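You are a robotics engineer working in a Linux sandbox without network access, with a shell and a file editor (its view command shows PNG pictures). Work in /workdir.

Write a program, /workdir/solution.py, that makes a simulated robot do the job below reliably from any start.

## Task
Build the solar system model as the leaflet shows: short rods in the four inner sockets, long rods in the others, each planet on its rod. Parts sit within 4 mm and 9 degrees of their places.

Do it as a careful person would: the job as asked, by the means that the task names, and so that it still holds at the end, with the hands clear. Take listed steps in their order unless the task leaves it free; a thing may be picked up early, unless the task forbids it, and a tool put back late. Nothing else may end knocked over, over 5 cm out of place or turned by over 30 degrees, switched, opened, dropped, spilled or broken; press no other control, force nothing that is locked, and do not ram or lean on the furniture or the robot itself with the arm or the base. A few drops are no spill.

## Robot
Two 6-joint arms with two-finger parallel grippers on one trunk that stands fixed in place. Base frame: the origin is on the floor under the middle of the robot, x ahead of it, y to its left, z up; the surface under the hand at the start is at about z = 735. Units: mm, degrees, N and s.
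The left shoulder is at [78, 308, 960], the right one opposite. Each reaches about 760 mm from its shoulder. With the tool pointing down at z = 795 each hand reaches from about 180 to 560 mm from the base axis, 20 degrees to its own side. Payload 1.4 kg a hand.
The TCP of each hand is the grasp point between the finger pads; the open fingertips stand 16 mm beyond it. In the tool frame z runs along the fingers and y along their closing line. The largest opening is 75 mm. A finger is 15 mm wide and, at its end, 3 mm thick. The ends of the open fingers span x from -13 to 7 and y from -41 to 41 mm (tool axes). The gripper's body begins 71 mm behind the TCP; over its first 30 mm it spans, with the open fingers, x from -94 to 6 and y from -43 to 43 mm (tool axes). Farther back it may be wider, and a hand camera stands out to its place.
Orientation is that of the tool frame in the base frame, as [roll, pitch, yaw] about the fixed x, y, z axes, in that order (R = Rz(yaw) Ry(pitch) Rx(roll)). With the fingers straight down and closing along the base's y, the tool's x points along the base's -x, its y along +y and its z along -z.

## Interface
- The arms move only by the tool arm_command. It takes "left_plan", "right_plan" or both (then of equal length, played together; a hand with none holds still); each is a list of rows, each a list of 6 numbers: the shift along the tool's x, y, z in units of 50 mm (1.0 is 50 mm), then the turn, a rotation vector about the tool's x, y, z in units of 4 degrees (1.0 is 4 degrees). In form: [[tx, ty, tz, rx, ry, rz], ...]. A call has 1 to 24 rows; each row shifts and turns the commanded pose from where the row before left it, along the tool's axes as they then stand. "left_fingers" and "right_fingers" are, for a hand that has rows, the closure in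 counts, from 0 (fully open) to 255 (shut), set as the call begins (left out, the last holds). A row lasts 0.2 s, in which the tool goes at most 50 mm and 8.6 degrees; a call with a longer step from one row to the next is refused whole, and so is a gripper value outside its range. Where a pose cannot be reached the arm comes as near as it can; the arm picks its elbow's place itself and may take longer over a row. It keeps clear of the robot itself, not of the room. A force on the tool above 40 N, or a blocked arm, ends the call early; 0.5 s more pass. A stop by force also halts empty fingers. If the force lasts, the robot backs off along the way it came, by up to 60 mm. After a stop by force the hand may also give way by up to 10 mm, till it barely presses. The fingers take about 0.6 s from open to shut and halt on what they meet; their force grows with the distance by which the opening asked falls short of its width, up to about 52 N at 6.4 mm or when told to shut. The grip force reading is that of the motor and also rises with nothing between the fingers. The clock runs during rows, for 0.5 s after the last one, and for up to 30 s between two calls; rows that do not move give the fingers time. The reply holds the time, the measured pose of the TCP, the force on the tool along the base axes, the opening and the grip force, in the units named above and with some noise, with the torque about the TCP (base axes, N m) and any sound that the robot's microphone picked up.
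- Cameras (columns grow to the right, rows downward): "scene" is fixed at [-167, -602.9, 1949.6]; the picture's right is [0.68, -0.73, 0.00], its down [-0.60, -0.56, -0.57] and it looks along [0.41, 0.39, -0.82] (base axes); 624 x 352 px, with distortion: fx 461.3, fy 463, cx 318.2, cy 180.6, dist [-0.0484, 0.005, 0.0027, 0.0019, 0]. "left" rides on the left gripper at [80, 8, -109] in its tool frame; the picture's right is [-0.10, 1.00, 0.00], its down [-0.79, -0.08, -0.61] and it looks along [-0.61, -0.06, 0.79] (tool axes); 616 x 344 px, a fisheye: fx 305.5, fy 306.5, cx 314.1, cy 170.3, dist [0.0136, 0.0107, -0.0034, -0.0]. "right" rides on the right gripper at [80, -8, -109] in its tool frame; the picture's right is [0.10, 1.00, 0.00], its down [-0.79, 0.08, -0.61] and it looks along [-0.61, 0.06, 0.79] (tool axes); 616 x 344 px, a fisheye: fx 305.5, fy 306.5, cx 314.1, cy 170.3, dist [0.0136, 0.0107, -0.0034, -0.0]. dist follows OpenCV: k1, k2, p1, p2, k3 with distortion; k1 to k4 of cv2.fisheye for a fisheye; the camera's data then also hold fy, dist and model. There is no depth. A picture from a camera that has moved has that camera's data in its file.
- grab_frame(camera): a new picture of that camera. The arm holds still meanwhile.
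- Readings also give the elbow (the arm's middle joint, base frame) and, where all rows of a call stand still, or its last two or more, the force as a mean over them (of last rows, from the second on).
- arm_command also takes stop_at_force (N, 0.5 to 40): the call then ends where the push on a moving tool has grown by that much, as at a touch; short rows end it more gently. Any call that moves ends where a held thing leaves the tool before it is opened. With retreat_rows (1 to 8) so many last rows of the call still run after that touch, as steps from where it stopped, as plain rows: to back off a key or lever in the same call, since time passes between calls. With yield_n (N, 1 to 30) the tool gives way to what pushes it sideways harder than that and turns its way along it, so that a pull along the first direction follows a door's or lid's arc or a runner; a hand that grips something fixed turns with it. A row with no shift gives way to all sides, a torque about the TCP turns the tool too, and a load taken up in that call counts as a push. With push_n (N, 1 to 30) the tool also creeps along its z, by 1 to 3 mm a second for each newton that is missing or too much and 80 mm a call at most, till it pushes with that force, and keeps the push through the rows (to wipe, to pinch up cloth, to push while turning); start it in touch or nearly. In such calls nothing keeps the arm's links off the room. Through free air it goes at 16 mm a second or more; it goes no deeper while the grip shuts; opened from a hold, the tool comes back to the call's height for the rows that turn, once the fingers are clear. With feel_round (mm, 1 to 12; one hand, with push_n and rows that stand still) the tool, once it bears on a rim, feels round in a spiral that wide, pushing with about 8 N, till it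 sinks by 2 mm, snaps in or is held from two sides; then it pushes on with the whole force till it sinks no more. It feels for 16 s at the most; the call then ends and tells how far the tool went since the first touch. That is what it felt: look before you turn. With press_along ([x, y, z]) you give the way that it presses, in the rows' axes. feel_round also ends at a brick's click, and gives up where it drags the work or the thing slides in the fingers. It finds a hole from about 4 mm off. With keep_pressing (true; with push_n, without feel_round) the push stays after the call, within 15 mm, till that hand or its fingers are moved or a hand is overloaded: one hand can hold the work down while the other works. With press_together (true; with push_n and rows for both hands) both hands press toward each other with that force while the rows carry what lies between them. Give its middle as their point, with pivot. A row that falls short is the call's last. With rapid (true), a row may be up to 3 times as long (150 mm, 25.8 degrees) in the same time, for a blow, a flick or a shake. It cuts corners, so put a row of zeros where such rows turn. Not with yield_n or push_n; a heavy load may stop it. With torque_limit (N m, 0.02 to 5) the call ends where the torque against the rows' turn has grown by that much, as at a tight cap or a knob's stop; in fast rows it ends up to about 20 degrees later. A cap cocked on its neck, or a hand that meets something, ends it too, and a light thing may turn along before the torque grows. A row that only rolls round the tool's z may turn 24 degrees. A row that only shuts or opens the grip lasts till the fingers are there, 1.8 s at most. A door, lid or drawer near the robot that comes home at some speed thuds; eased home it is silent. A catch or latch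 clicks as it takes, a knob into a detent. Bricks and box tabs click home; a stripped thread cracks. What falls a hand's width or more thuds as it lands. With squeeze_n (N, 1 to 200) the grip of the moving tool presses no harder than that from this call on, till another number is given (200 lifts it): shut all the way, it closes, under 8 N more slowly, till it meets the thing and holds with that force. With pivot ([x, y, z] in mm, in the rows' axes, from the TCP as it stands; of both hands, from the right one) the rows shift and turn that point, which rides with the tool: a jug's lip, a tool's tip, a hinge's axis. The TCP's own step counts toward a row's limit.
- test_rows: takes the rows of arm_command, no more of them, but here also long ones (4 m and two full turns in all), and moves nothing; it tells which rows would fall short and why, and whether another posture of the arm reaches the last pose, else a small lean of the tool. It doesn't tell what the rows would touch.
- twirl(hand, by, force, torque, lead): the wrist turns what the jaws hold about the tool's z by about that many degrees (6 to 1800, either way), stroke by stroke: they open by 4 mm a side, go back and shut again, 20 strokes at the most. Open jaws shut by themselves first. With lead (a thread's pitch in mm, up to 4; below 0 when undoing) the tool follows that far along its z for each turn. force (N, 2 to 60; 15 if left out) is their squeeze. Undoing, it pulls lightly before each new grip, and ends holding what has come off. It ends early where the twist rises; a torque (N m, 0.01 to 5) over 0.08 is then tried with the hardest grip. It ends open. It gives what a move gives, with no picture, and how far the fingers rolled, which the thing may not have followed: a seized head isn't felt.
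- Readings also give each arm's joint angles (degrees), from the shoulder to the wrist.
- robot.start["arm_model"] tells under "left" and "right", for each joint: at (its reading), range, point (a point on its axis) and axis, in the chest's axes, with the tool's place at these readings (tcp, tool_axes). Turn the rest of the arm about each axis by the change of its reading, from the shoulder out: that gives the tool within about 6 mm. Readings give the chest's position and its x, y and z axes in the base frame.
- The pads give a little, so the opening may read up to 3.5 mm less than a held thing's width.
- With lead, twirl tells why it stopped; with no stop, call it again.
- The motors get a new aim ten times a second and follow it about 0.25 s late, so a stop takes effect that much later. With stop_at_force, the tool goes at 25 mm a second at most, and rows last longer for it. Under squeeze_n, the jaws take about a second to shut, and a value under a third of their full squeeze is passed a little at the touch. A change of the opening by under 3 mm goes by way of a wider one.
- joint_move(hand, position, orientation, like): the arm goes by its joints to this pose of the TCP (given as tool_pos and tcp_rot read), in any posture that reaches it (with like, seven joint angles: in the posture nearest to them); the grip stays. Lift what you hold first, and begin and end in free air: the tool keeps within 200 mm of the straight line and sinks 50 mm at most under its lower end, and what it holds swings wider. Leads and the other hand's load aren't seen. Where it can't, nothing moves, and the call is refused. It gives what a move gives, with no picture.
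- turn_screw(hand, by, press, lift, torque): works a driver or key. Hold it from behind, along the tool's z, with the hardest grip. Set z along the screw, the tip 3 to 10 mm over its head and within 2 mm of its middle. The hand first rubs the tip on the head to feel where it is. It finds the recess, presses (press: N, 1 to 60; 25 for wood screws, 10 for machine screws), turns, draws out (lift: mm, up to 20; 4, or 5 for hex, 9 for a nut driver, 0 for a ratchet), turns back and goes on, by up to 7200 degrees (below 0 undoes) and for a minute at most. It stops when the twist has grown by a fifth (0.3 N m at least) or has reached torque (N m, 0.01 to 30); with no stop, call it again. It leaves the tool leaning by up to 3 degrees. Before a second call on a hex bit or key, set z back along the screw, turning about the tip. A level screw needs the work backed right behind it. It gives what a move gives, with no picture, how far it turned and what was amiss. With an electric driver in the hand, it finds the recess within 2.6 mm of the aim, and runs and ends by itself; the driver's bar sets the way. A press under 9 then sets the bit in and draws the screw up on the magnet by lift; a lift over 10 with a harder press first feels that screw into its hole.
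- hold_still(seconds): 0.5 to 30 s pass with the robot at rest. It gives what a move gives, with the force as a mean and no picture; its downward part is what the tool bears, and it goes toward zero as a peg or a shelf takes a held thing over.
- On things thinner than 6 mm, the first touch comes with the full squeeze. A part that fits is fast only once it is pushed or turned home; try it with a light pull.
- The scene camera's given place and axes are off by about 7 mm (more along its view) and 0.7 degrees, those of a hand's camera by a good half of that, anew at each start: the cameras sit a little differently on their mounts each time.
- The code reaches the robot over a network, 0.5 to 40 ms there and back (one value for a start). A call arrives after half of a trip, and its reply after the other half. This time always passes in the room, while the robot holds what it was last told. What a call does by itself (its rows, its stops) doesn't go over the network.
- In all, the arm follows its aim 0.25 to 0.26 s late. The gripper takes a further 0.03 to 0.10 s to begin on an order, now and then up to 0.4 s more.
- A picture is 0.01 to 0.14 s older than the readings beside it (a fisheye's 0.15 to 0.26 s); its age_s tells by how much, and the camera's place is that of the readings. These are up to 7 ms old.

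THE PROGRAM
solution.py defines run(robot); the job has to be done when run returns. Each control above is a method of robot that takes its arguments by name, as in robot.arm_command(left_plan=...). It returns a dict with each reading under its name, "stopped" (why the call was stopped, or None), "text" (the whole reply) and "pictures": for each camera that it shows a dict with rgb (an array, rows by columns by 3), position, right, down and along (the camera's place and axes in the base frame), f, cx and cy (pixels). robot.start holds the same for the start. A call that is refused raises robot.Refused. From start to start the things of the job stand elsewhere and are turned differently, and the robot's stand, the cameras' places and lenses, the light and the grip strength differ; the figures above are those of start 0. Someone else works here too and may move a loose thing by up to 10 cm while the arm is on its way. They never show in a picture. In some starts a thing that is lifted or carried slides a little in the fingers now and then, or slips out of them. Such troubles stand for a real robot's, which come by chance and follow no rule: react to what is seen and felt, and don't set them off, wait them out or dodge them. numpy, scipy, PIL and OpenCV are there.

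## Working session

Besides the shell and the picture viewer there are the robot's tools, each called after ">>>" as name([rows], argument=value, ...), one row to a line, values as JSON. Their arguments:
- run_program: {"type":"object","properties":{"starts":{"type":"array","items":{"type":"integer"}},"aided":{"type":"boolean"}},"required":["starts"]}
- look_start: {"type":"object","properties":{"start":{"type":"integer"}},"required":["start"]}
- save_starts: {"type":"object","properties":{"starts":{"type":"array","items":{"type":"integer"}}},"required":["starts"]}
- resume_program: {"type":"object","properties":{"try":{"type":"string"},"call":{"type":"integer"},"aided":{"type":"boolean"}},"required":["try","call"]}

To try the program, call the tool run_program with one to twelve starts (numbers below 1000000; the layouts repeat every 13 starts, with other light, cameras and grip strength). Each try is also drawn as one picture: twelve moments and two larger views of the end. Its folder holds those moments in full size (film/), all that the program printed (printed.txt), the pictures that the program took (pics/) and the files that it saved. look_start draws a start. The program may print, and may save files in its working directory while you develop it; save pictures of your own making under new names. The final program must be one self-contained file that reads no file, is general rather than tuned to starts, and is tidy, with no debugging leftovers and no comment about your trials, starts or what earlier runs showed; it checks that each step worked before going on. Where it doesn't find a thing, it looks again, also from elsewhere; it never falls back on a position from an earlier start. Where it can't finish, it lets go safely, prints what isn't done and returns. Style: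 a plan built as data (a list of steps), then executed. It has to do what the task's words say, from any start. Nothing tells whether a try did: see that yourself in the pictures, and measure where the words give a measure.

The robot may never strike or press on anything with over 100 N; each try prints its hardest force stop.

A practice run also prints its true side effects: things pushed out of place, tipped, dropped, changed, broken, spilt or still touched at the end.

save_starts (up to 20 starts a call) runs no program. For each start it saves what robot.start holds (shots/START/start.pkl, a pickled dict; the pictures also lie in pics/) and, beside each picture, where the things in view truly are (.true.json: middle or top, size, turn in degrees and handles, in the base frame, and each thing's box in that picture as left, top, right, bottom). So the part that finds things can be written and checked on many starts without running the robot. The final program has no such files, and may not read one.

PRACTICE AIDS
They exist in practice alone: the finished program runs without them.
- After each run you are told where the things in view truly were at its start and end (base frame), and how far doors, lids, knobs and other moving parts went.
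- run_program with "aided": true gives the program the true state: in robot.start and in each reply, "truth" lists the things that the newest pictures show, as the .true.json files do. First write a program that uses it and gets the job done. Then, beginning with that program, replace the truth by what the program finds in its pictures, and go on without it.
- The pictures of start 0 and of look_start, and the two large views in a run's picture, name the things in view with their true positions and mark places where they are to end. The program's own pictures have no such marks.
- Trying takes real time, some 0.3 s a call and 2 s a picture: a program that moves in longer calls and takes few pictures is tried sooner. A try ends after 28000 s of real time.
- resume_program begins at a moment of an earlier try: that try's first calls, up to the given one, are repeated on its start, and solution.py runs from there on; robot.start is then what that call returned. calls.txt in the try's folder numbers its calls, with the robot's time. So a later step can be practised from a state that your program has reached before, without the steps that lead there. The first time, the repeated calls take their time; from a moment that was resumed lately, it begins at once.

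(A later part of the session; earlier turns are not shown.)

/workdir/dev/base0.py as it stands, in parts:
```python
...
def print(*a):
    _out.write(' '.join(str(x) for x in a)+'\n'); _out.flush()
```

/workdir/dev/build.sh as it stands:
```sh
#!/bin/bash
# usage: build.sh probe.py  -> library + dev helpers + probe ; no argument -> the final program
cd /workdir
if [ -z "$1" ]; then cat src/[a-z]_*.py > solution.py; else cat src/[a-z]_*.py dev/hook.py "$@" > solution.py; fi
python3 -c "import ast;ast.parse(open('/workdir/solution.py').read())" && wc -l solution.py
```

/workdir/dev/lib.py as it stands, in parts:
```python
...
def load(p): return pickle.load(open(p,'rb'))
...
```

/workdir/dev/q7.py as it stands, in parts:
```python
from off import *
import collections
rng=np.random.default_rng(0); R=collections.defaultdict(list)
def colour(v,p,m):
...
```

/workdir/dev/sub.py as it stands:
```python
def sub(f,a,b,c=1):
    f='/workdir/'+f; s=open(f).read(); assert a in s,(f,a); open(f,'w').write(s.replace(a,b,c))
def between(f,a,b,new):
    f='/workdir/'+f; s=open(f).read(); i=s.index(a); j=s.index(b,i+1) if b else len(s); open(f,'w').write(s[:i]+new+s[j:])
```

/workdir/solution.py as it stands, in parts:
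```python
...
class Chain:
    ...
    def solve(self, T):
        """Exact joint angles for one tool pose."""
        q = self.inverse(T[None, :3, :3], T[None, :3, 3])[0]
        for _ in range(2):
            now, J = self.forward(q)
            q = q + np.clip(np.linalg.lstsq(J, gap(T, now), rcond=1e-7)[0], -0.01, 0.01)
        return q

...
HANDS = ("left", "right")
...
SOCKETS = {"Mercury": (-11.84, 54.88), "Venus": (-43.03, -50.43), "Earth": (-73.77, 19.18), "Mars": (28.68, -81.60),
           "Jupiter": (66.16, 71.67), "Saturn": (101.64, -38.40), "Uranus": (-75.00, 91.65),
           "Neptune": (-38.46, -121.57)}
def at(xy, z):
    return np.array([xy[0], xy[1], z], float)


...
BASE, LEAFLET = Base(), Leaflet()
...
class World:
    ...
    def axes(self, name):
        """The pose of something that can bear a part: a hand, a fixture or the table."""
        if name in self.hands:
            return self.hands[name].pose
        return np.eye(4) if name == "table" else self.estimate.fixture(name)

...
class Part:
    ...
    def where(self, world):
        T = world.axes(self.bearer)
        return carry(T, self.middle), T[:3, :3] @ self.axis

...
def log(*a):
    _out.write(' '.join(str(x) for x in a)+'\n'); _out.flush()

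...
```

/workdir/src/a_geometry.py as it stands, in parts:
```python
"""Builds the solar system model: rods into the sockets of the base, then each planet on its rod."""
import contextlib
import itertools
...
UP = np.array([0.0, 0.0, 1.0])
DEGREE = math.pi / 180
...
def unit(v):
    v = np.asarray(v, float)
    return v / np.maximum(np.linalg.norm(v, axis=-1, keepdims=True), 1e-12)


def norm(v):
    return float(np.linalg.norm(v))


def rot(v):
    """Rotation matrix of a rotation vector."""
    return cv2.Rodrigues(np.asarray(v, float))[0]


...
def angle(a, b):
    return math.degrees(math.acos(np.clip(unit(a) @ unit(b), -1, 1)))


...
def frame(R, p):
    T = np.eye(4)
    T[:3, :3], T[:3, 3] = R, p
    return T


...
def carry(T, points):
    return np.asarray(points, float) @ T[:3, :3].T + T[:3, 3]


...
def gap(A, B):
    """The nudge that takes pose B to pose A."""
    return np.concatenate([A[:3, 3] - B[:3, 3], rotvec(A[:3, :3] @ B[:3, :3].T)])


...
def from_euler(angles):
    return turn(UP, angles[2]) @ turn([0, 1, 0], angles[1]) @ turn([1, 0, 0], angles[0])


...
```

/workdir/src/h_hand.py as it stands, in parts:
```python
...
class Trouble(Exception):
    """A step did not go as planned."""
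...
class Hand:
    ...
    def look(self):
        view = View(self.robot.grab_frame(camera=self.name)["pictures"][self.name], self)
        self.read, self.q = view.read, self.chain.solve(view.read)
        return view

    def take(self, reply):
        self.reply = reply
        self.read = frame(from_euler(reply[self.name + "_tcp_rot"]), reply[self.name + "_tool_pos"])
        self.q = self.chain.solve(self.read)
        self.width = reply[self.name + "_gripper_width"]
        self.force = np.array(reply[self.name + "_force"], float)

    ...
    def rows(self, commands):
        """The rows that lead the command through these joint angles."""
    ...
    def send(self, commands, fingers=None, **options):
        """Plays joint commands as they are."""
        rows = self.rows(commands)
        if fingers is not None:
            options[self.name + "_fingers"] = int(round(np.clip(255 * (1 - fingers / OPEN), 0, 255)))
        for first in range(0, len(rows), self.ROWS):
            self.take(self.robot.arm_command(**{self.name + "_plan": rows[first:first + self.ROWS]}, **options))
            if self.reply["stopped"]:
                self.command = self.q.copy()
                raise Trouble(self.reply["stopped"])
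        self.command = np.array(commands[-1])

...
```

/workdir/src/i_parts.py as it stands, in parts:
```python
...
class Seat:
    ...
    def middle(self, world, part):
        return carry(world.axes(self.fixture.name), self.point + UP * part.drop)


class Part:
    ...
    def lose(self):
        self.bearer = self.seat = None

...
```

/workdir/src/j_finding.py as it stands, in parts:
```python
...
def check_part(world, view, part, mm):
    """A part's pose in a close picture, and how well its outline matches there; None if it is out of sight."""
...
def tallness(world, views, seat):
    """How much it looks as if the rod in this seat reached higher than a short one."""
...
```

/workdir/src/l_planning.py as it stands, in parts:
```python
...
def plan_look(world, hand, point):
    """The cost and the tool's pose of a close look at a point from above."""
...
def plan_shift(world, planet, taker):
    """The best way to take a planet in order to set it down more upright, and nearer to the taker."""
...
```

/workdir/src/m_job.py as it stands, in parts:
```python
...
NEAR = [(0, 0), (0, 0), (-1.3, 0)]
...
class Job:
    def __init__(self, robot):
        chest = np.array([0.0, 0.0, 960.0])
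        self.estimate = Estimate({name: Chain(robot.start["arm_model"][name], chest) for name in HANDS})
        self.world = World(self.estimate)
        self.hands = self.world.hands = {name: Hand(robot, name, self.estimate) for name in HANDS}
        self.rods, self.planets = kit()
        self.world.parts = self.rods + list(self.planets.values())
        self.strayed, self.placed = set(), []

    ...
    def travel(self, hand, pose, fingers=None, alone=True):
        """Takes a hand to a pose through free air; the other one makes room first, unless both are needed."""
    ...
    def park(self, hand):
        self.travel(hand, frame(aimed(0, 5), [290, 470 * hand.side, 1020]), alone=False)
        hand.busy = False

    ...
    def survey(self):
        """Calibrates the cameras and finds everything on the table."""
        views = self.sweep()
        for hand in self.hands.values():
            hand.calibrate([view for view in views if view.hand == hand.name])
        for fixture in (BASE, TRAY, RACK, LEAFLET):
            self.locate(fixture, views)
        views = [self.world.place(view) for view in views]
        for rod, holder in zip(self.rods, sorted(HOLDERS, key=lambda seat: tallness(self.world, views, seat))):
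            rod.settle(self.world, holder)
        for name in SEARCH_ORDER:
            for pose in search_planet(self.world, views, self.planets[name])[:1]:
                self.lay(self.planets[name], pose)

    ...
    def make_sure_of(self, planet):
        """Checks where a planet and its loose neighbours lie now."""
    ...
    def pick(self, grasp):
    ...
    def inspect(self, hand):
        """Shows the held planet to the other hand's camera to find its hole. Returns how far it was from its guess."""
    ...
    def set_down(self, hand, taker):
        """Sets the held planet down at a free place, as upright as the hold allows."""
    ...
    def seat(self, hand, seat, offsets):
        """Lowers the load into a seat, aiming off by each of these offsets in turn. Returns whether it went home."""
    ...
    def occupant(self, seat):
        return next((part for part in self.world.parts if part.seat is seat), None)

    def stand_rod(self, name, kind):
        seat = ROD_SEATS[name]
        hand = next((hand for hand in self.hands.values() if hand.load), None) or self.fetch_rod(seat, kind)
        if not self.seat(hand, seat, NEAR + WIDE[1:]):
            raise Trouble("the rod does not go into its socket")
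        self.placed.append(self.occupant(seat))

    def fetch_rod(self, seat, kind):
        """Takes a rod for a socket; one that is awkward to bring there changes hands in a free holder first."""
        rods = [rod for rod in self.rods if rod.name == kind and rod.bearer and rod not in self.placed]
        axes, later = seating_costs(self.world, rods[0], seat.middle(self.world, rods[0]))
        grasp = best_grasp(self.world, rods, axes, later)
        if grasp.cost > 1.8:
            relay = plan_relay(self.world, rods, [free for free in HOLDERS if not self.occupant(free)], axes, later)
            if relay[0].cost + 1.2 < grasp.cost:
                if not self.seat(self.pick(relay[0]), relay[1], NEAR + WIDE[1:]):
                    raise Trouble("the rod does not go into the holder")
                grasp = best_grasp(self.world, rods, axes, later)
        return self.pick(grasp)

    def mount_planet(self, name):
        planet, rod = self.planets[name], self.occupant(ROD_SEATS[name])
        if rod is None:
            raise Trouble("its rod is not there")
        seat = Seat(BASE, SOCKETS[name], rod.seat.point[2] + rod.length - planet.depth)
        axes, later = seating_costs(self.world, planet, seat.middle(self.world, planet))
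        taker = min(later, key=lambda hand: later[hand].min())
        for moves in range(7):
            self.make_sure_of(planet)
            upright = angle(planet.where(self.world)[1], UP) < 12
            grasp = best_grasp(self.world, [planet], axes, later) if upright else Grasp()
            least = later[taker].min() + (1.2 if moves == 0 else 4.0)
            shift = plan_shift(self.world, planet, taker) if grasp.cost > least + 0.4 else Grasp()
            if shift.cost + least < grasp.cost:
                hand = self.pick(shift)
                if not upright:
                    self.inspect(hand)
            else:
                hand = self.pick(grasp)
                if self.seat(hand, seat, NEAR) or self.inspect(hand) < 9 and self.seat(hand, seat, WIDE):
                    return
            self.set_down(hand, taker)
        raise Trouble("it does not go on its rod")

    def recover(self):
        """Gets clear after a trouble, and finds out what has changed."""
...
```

```bash
cd /workdir/dev; python3 - <<'E'
from sub import *
sub('src/m_job.py','self.strayed, self.placed = set(), []','self.strayed = set()')
sub('src/m_job.py','''        self.placed.append(self.occupant(seat))
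''','')
sub('src/m_job.py','''rod.bearer and rod not in self.placed]
''','''rod.bearer and rod.seat not in ROD_SEATS.values()]
        if not rods:
            raise Trouble("no rod is left")
''')
sub('src/m_job.py','''        for rod, holder in zip(self.rods, sorted(HOLDERS, key=lambda seat: tallness(self.world, views, seat))):
''','''        ends = sorted((HOLDERS[:4], HOLDERS[4:]), key=lambda end: sum(tallness(self.world, views, seat) for seat in end))
        for rod, holder in zip(self.rods, ends[0] + ends[1]):
''')
sub('src/m_job.py','def mount_planet(self, name):','def mount_planet(self, name, kind):')
sub('src/m_job.py','self.planets[name], self.occupant','self.planets[kind], self.occupant')
sub('src/h_hand.py','''            self.take(self.robot.arm_command(**{self.name + "_plan": rows[first:first + self.ROWS]}, **options))
''','''            try:
                self.take(self.robot.arm_command(**{self.name + "_plan": rows[first:first + self.ROWS]}, **options))
            except self.robot.Refused as refusal:
                raise Trouble(f"a move was refused: {refusal}") from None
''')
open('/workdir/src/m_job.py','a').write('''
    def let_go(self):
        """Puts away whatever the hands still hold."""
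        for hand in self.hands.values():
            for holder in [free for free in HOLDERS if not self.occupant(free)]:
                with contextlib.suppress(Trouble):
                    if isinstance(hand.load, Rod):
                        self.seat(hand, holder, NEAR)
                    elif hand.load:
                        self.set_down(hand, hand)

    def holds(self, step):
        """Whether what a step is to bring about is so, as far as is known."""
        if step.action == "stand_rod":
            return self.occupant(ROD_SEATS[step.socket]) is not None
        return self.planets[step.part].bearer == BASE.name

    def attempt(self, step):
        """Does a step, and tries again after a trouble."""
        for tries in range(5):
            try:
                if tries or self.strayed:
                    self.recover()
                if not self.holds(step):
                    getattr(self, step.action)(step.socket, step.part)
                return
            except Trouble as trouble:
                print(f"{step}: {trouble}")
        self.let_go()

    def review(self):
        """Looks at the model from two sides, and forgets the planets that are not on their rods after all."""
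        views = []
        for hand in self.hands.values():
            with contextlib.suppress(Unreachable):
                cost, pose = plan_look(self.world, hand, carry(self.world.axes(BASE.name), UP * 80))
                self.travel(hand, pose, 0)
                views.append(self.look(hand))
        for planet in self.planets.values():
            if planet.bearer == BASE.name:
                matches = [check_part(self.world, view, planet, 2.5)[1] for view in views]
                if max([match for match in matches if match is not None], default=1) < 0.3:
                    planet.lose()
''')
open('/workdir/src/z_main.py','w').write('''

# ---------------------------------------------------------------- the plan

class Step(collections.namedtuple("Step", "action socket part")):
    def __str__(self):
        if self.action == "stand_rod":
            return f"a {self.part} in the socket of {self.socket}"
        return f"{self.part} on its rod"


INNER, OUTER = ("Mercury", "Venus", "Earth", "Mars"), ("Jupiter", "Saturn", "Uranus", "Neptune")
PLAN = ([Step("stand_rod", name, "short rod") for name in INNER] + [Step("mount_planet", name, name) for name in INNER]
        + [Step("stand_rod", name, "long rod") for name in OUTER] + [Step("mount_planet", name, name) for name in OUTER])


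def run(robot):
    job = Job(robot)
    try:
        job.survey()
        for _ in range(2):
            for step in PLAN:
                job.attempt(step)
            job.review()
            if all(map(job.holds, PLAN)):
                break
    except Trouble as trouble:
        print(f"Stopped: {trouble}")
    job.let_go()
    for hand in job.hands.values():
        with contextlib.suppress(Trouble):
            job.park(hand)
    undone = [str(step) for step in PLAN if not job.holds(step)]
    print("Not done: " + "; ".join(undone) if undone else "The model is built.")
''')
sub('src/a_geometry.py','import contextlib','import collections\nimport contextlib')
E
cat > spy.py <<'E'

TN={'small grey':'Mercury','cream':'Venus','blue and green':'Earth','red':'Mars','striped orange':'Jupiter','ringed yellow':'Saturn','teal':'Uranus','dark blue':'Neptune'}
class Spy:
    """dev: counts calls, logs pictures' meta data"""
    def __init__(s,robot):
        s.robot=robot; s.start=robot.start; s.Refused=robot.Refused; s.n=0; s.t=0; s.truth=[]; s.pics=[]; s.job=None; s.depth=0; s.cpu=time.process_time(); s.moves=[]; s.tracks=[]; s.sights=[]
        s.cmd={h:frame(from_euler(s.start[h+'_tcp_rot']),s.start[h+'_tool_pos']) for h in HANDS}
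    def __getattr__(s,name):
        def call(**k):
            r=getattr(s.robot,name)(**k); s.n+=1; s.t=r.get('time',s.t)
            if name=='grab_frame': s.truth=r.get('truth') or []; s.data={a:b for a,b in r['pictures'][k['camera']].items() if a!='rgb'}
            if r.get('stopped'): log('   !!',s.n,r['stopped'][:130])
            for l in r.get('text','').splitlines():
                if not l.startswith(('left','right','chest','time','stopped','truth','stops so')) and name=='arm_command' and l.strip(): log('   ..',s.n,l[:200])
            for h in HANDS:
                if h+'_plan' in k:
                    path=[]
                    for row in k[h+'_plan']: s.cmd[h]=s.cmd[h]@frame(rot(np.array(row[3:])*4*DEGREE),np.array(row[:3])*50); path.append(s.cmd[h])
                    read=frame(from_euler(r[h+'_tcp_rot']),r[h+'_tool_pos']); c=s.job.hands[h].chain
                    s.moves.append((s.n,h,np.float32([c.solve(T) for T in path]),c.solve(read),sys._getframe(2).f_code.co_name,bool(r.get('stopped'))))
                    if r.get('stopped'): s.cmd[h]=read
            return r
        return call
SPY=None
def say(*a): log(f'{SPY.n:4d} {SPY.t:6.0f}'+' '*SPY.depth,*a)
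def after(cls,name,post=None,pre=None):
    f=getattr(cls,name) if not isinstance(cls,dict) else cls[name]
    def g(*a,**k):
        if pre: pre(*a,**k)
        SPY.depth+=1
        try: r=f(*a,**k)
        except Trouble as e:
            if not hasattr(e,'said'): e.said=1; say('TROUBLE in',name,str(e)[:100])
            raise
        finally: SPY.depth-=1
        if post: post(r,*a,**k)
        return r
    if isinstance(cls,dict): cls[name]=g
    else: setattr(cls,name,g)
def true_of(part,W):
    n=[t for t in SPY.truth if TN.get(t['name'].replace(' planet',''),t['name'])==part.name]
    if not n or not part.bearer: return ''
    t=min(n,key=lambda t:norm(t['centre']-part.where(W)[0])); return f"true {t['centre']} tilt {t['tilt']}"
def note_view(v,tag):
    W=SPY.job.world; h=W.hands[v.hand]; v.n=SPY.n
    SPY.pics.append(dict(n=SPY.n,tag=tag,hand=v.hand,data=SPY.data,width=v.width,pose=v.pose,mount=W.estimate.mount[v.hand],balance=h.balance,truth=SPY.truth,tools={k:x.pose for k,x in W.hands.items()},widths={k:x.width for k,x in W.hands.items()},
        fixtures={f.name:T for f,T in W.fixtures()},parts=[(p.name,p.bearer,*p.where(W),bool(p.seat)) for p in W.parts if p.bearer]))
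def tip_miss(job,h):
    p=h.load
    if not p: return ''
    m,a=p.where(job.world); t=m-a*p.drop; B=job.world.axes('base')
    P=[carry(B,at(SOCKETS[n],18+(0 if isinstance(p,Rod) else (60 if n in('Mercury','Venus','Earth','Mars') else 95)-p.depth))) for n in SOCKETS]+[carry(job.world.axes('rack'),s.point) for s in HOLDERS]
    d=min((t-x for x in P),key=lambda d:norm(d[:2]))
    side=unit(h.pose[:3,1]*[1,1,0]); return np.array([d@np.cross(side,UP),d@side,d[2]]).round(1) if norm(d[:2])<12 else ''
def spy_on(robot):
    global SPY
    SPY=Spy(robot); G=globals()
    def pressed(r,h,*a): say(f'press ended {r:.1f} miss',tip_miss(SPY.job,h),'steps',np.round(SPY.low,1).tolist(),'F',h.force)
    def start_press(h,*a): SPY.low=[]; say('press from',tip_miss(SPY.job,h),f'strokes {SPY.strokes} pitch {angle(h.pose[:3,2],-UP):.0f}'); SPY.strokes=0
    SPY.strokes=0
    after(Job,'__init__',lambda r,j,*a:setattr(SPY,'job',j))
    after(Job,'look',lambda v,j,h,*a,**k:note_view(v,sys._getframe(2).f_code.co_name))
    after(Job,'travel',lambda r,j,h,p,*a,**k:norm(gap(h.pose,p)[:3])>5 and say('travel',h.name,p[:3,3].round(0),'err',gap(h.pose,p)[:3]))
    after(Job,'watch',lambda r,j,h,*a,**k:say('watch',h.load.middle.round(1),h.load.axis,'w',h.width,SPY.fitted,true_of(h.load,j.world)))
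    after(Hand,'lower',lambda r,h,mm:SPY.low.append((mm,r)))
    after(Hand,'stroke',lambda r,*a:setattr(SPY,'strokes',SPY.strokes+1))
    after(Hand,'press',pressed,start_press)
    after(Hand,'line',lambda r,h,p,*a,**k:norm(gap(h.pose,p)[:3])>3 and say('line err',gap(h.pose,p)[:3],'F',h.force))
    after(Job,'pick',None,lambda j,g:g.hand and say('PICK',g.part.name,g.hand.name,f'cost {g.cost:.1f} open {g.opening} pitch {angle(g.R[:,2],-UP):.0f}',g.part.where(j.world)[0].round(0),g.part.bearer))
    after(Job,'attempt',None,lambda j,s:j.holds(s) or say('=====',s))
    after(Job,'seat',lambda r,*a:say('SEAT',r))
    after(Job,'inspect',lambda r,j,h:say(f'INSPECT {r:.0f}',h.load.axis,f'tilt {angle(h.load.where(j.world)[1],UP):.0f}',true_of(h.load,j.world)))
    after(Job,'set_down',None,lambda j,h,t:say('SETDOWN',h.load.name))
    after(Job,'release',None,lambda j,h:SPY.depth and h.load.name in j.planets and say('release at',h.load.where(j.world)[0].round(0),f'tilt {angle(h.load.where(j.world)[1],UP):.0f}'))
    for n in ('find_planet','locate','recover','review','let_go','sweep','find_rod'):
        if hasattr(Job,n): after(Job,n,None,lambda j,*a,n=n:say(n.upper(),getattr(a[0],'name','') if a else ''))
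    after(Job,'survey',lambda r,j:say('SURVEYED',{n:p.where(j.world)[0].round(0).tolist() if p.bearer else None for n,p in j.planets.items()}))
    after(G,'fit_part',lambda f,W,v,p,T,*a,**k:setattr(SPY,'fitted',f'fit {f.hits}/{f.seen} m{f.match:.2f} '+str((W.axes(p.bearer)[:3,:3].T@(carry(f.pose,-UP*p.drop)-carry(T,-UP*p.drop))).round(1)) if p.bearer else ''))
    after(G,'check_part',lambda r,W,v,p,mm:(mm!=4 or (r[1] or 1)<.5) and say('check',p.name,mm,r[1] and round(r[1],2),'moved',(r[0][:3,3]-p.where(W)[0]).round(1),f'tilt {angle(r[0][:3,2],UP):.0f}',true_of(p,W) if mm!=1.5 else ''))
    after(World,'track',lambda f,W,v,x,*a,**k:SPY.tracks.append((SPY.n,x.name,f.seen,f.hits)))
    after(G,'find_hole',lambda r,p,S,*a:SPY.sights.append((p.name,p.axis,[(v.n,T) for v,T in S],a,r)))
    return SPY
def spy_end():
    j=SPY.job; say('END cpu',round(time.process_time()-SPY.cpu),'undone',[str(s) for s in PLAN if not j.holds(s)]); pickle.dump(dict(pics=SPY.pics,moves=SPY.moves,tracks=SPY.tracks,sights=SPY.sights,estimate=j.estimate),open('log.pkl','wb'))
_run=run
def run(robot):
    robot=spy_on(robot)
    try: (dev_run if 'dev_run' in globals() else _run)(robot)
    except Exception: log(traceback.format_exc())
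    spy_end()
E
sed -i 's/,estimate=j.estimate//' spy.py
cat > p12.py <<'E'
def dev_run(robot):
    job=Job(robot); job.survey()
    for n in ('Earth','Mercury','Jupiter','Saturn','Venus','Mars','Uranus','Neptune'):
        say('=====',n); p=job.planets[n]
        try:
            job.make_sure_of(p); h=job.pick(plan_shift(job.world,p,job.hands['right'])); job.inspect(h); job.set_down(h,h)
        except Trouble:
            try: job.recover()
            except Trouble: pass
E
cd ..; dev/build.sh dev/spy.py dev/p12.py; python3 -m pyflakes solution.py 2>/dev/null | head
```

```text
2236 solution.py
```

>>> run_program(starts=[40,42,46,51], aided=true)

```text
start 40: the program ran to its end; ended at 28 s after 16 calls; force stops 0; side effects: none; picture: runs/017_start40/film.png
truly, at the start (base frame, mm): solar system base middle [501.0, 130.0, 766.0], turned -94.0 degrees; short rod middle [422.0, 392.0, 773.0], turned -92.0 degrees; small grey planet middle [364.0, -242.0, 754.0], turned 11.0 degrees; short rod middle [420.0, 332.0, 773.0], turned -92.0 degrees; cream planet middle [678.0, -149.0, 750.0], turned 117.0 degrees; short rod middle [482.0, 390.0, 773.0], turned -92.0 degrees; blue and green planet middle [345.0, -194.0, 758.0], turned -71.0 degrees; short rod middle [480.0, 330.0, 773.0], turned -92.0 degrees; red planet middle [372.0, -45.0, 747.0], turned -19.0 degrees; long rod middle [542.0, 389.0, 790.0], turned -92.0 degrees; striped orange planet middle [572.0, -113.0, 768.0], turned 31.0 degrees; long rod middle [540.0, 329.0, 790.0], turned -92.0 degrees; ringed yellow planet middle [631.0, -284.0, 754.0], turned 77.0 degrees; long rod middle [602.0, 387.0, 790.0], turned -92.0 degrees; teal planet middle [411.0, -180.0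, 761.0], turned -112.0 degrees; long rod middle [600.0, 327.0, 790.0], turned -92.0 degrees
truly, at the end (base frame, mm): solar system base middle [501.0, 130.0, 766.0], turned -94.0 degrees; short rod middle [422.0, 392.0, 773.0], turned -92.0 degrees; small grey planet middle [364.0, -242.0, 754.0], turned 11.0 degrees; short rod middle [420.0, 332.0, 773.0], turned -92.0 degrees; cream planet middle [678.0, -149.0, 750.0], turned 117.0 degrees; short rod middle [482.0, 390.0, 773.0], turned -92.0 degrees; blue and green planet middle [345.0, -194.0, 758.0], turned -71.0 degrees; short rod middle [480.0, 330.0, 773.0], turned -92.0 degrees; red planet middle [372.0, -45.0, 747.0], turned -19.0 degrees; long rod middle [542.0, 389.0, 790.0], turned -92.0 degrees; striped orange planet middle [572.0, -113.0, 768.0], turned 31.0 degrees; long rod middle [540.0, 329.0, 790.0], turned -92.0 degrees; ringed yellow planet middle [631.0, -284.0, 754.0], turned 77.0 degrees; long rod middle [602.0, 387.0, 790.0], turned -92.0 degrees; teal planet middle [411.0, -180.0, 761.0], turned -112.0 degrees; long rod middle [600.0, 327.0, 790.0], turned -92.0 degrees

start 42: the program ran to its end; ended at 28 s after 16 calls; force stops 0; side effects: none; picture: runs/017_start42/film.png
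truly, at the start (base frame, mm): solar system base middle [474.0, 104.0, 766.0], turned -90.0 degrees; short rod middle [362.0, 400.0, 773.0], turned -91.0 degrees; small grey planet middle [277.0, -1.0, 746.0], turned -135.0 degrees; short rod middle [360.0, 340.0, 773.0], turned -91.0 degrees; cream planet middle [537.0, -300.0, 750.0], turned -107.0 degrees; short rod middle [422.0, 398.0, 773.0], turned -91.0 degrees; blue and green planet middle [280.0, -170.0, 750.0], turned -171.0 degrees; short rod middle [420.0, 338.0, 773.0], turned -91.0 degrees; red planet middle [336.0, -181.0, 756.0], turned -148.0 degrees; long rod middle [482.0, 397.0, 790.0], turned -91.0 degrees; striped orange planet middle [628.0, -228.0, 760.0], turned -164.0 degrees; long rod middle [480.0, 337.0, 790.0], turned -91.0 degrees; ringed yellow planet middle [463.0, -107.0, 763.0], turned 12.0 degrees; long rod middle [542.0, 396.0, 790.0], turned -91.0 degrees; teal planet middle [376.0, -349.0, 753.0], turned 125.0 degrees; long rod middle [540.0, 336.0, 790.0], turned -91.0 degrees
truly, at the end (base frame, mm): solar system base middle [474.0, 104.0, 766.0], turned -90.0 degrees; short rod middle [362.0, 400.0, 773.0], turned -91.0 degrees; small grey planet middle [277.0, -1.0, 746.0], turned -135.0 degrees; short rod middle [360.0, 340.0, 773.0], turned -91.0 degrees; cream planet middle [537.0, -300.0, 750.0], turned -107.0 degrees; short rod middle [422.0, 398.0, 773.0], turned -91.0 degrees; blue and green planet middle [280.0, -170.0, 750.0], turned -171.0 degrees; short rod middle [420.0, 338.0, 773.0], turned -91.0 degrees; red planet middle [336.0, -181.0, 756.0], turned -148.0 degrees; long rod middle [482.0, 397.0, 790.0], turned -91.0 degrees; striped orange planet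 middle [628.0, -228.0, 760.0], turned -164.0 degrees; long rod middle [480.0, 337.0, 790.0], turned -91.0 degrees; ringed yellow planet middle [463.0, -107.0, 763.0], turned 12.0 degrees; long rod middle [542.0, 396.0, 790.0], turned -91.0 degrees; teal planet middle [376.0, -349.0, 753.0], turned 125.0 degrees; long rod middle [540.0, 336.0, 790.0], turned -91.0 degrees

start 46: the program ran to its end; ended at 28 s after 16 calls; force stops 0; side effects: none; picture: runs/017_start46/film.png
truly, at the start (base frame, mm): solar system base middle [411.0, 51.0, 766.0], turned -91.0 degrees; short rod middle [319.0, 359.0, 773.0], turned -96.0 degrees; small grey planet middle [278.0, -353.0, 746.0], turned -32.0 degrees; short rod middle [313.0, 299.0, 773.0], turned -96.0 degrees; cream planet middle [560.0, -236.0, 750.0], turned -106.0 degrees; short rod middle [379.0, 353.0, 773.0], turned -96.0 degrees; blue and green planet middle [219.0, -297.0, 750.0], turned -176.0 degrees; short rod middle [373.0, 293.0, 773.0], turned -96.0 degrees; red planet middle [259.0, -175.0, 756.0], turned -55.0 degrees; long rod middle [438.0, 347.0, 790.0], turned -96.0 degrees; striped orange planet middle [472.0, -156.0, 768.0], turned 47.0 degrees; long rod middle [432.0, 287.0, 790.0], turned -96.0 degrees; ringed yellow planet middle [433.0, -263.0, 770.0], turned -90.0 degrees; long rod middle [498.0, 341.0, 790.0], turned -96.0 degrees; teal planet middle [338.0, -152.0, 761.0], turned -169.0 degrees; long rod middle [492.0, 281.0, 790.0], turned -96.0 degrees
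truly, at the end (base frame, mm): solar system base middle [411.0, 51.0, 766.0], turned -91.0 degrees; small grey planet middle [278.0, -353.0, 746.0], turned -32.0 degrees; short rod middle [313.0, 299.0, 773.0], turned -96.0 degrees; cream planet middle [560.0, -236.0, 750.0], turned -106.0 degrees; short rod middle [379.0, 353.0, 773.0], turned -96.0 degrees; blue and green planet middle [219.0, -297.0, 750.0], turned -176.0 degrees; short rod middle [373.0, 293.0, 773.0], turned -96.0 degrees; red planet middle [259.0, -175.0, 756.0], turned -55.0 degrees; long rod middle [438.0, 347.0, 790.0], turned -96.0 degrees; striped orange planet middle [472.0, -156.0, 768.0], turned 47.0 degrees; long rod middle [432.0, 287.0, 790.0], turned -96.0 degrees; ringed yellow planet middle [433.0, -263.0, 770.0], turned -90.0 degrees; long rod middle [498.0, 341.0, 790.0], turned -96.0 degrees; teal planet middle [338.0, -152.0, 761.0], turned -169.0 degrees; long rod middle [492.0, 281.0, 790.0], turned -96.0 degrees; dark blue planet middle [509.0, -263.0, 768.0], turned -90.0 degrees

start 51: the program ran to its end; ended at 29 s after 16 calls; force stops 0; side effects: none; picture: runs/017_start51/film.png
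truly, at the start (base frame, mm): solar system base middle [416.0, 64.0, 766.0], turned -89.0 degrees; short rod middle [311.0, 332.0, 773.0], turned -94.0 degrees; small grey planet middle [237.0, -80.0, 746.0], turned -82.0 degrees; short rod middle [307.0, 272.0, 773.0], turned -94.0 degrees; cream planet middle [456.0, -254.0, 758.0], turned -179.0 degrees; short rod middle [371.0, 328.0, 773.0], turned -94.0 degrees; blue and green planet middle [246.0, -329.0, 750.0], turned -99.0 degrees; short rod middle [367.0, 268.0, 773.0], turned -94.0 degrees; red planet middle [292.0, -154.0, 756.0], turned -26.0 degrees; long rod middle [431.0, 324.0, 790.0], turned -94.0 degrees; striped orange planet middle [576.0, -106.0, 759.0], turned 142.0 degrees; long rod middle [427.0, 264.0, 790.0], turned -94.0 degrees; ringed yellow planet middle [531.0, -297.0, 762.0], turned -135.0 degrees; long rod middle [491.0, 320.0, 790.0], turned -94.0 degrees; teal planet middle [304.0, -248.0, 761.0], turned -169.0 degrees; long rod middle [486.0, 260.0, 790.0], turned -94.0 degrees
truly, at the end (base frame, mm): solar system base middle [416.0, 64.0, 766.0], turned -89.0 degrees; small grey planet middle [237.0, -80.0, 746.0], turned -82.0 degrees; cream planet middle [456.0, -254.0, 758.0], turned -179.0 degrees; short rod middle [371.0, 328.0, 773.0], turned -94.0 degrees; blue and green planet middle [246.0, -329.0, 750.0], turned -99.0 degrees; short rod middle [367.0, 268.0, 773.0], turned -94.0 degrees; red planet middle [292.0, -154.0, 756.0], turned -26.0 degrees; long rod middle [431.0, 324.0, 790.0], turned -94.0 degrees; striped orange planet middle [576.0, -106.0, 759.0], turned 142.0 degrees; long rod middle [427.0, 264.0, 790.0], turned -94.0 degrees; ringed yellow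 planet middle [531.0, -297.0, 762.0], turned -135.0 degrees; long rod middle [491.0, 320.0, 790.0], turned -94.0 degrees; teal planet middle [304.0, -248.0, 761.0], turned -169.0 degrees; long rod middle [486.0, 260.0, 790.0], turned -94.0 degrees; dark blue planet middle [576.0, -214.0, 752.0], turned 56.0 degrees; rod board middle [399.0, 296.0, 747.0], turned -94.0 degrees
```

```bash
cd /workdir; tail -12 runs/017_start40/out.txt | cut -c1-200; wc -l src/*.py | tail -1
```

```text
    return fit_pose(view, guess, spread, outline_of, reaches, fixture.likeness(view), view.blocked)
  File "solution.py", line 326, in fit_pose
    found, pixels, normals, seen = find_edges(picture, pose, outline_of(inv(pose)[:3, 3]), reach,
                                   ~~~~~~~~~~^^^^^^^^^^^^^^^^^^^^^^^^^^^^^^^^^^^^^^^^^^^^^^^^^^^^
                                              likeness, blocked)
                                              ^^^^^^^^^^^^^^^^^^
  File "solution.py", line 285, in find_edges
    score *= np.clip(np.roll(like, 5, 1) - np.roll(like, -5, 1) + 9 * (side == 0)[:, None], 0, 1)
                     ~~~~~~~~~~~~~~~~~~~~~~~~~~~~~~~~~~~~~~~~~~~^~~~~~~~~~~~~~~~~~~~~~~~~~
ValueError: operands could not be broadcast together with shapes (379,45) (497,1) 

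  16     28 END cpu 2 undone ['a short rod in the socket of Mercury', 'a short rod in the socket of Venus', 'a short rod in the socket of Earth', 'a short rod in the socket of Mars', 'Mercury on its r
  2131 total
```

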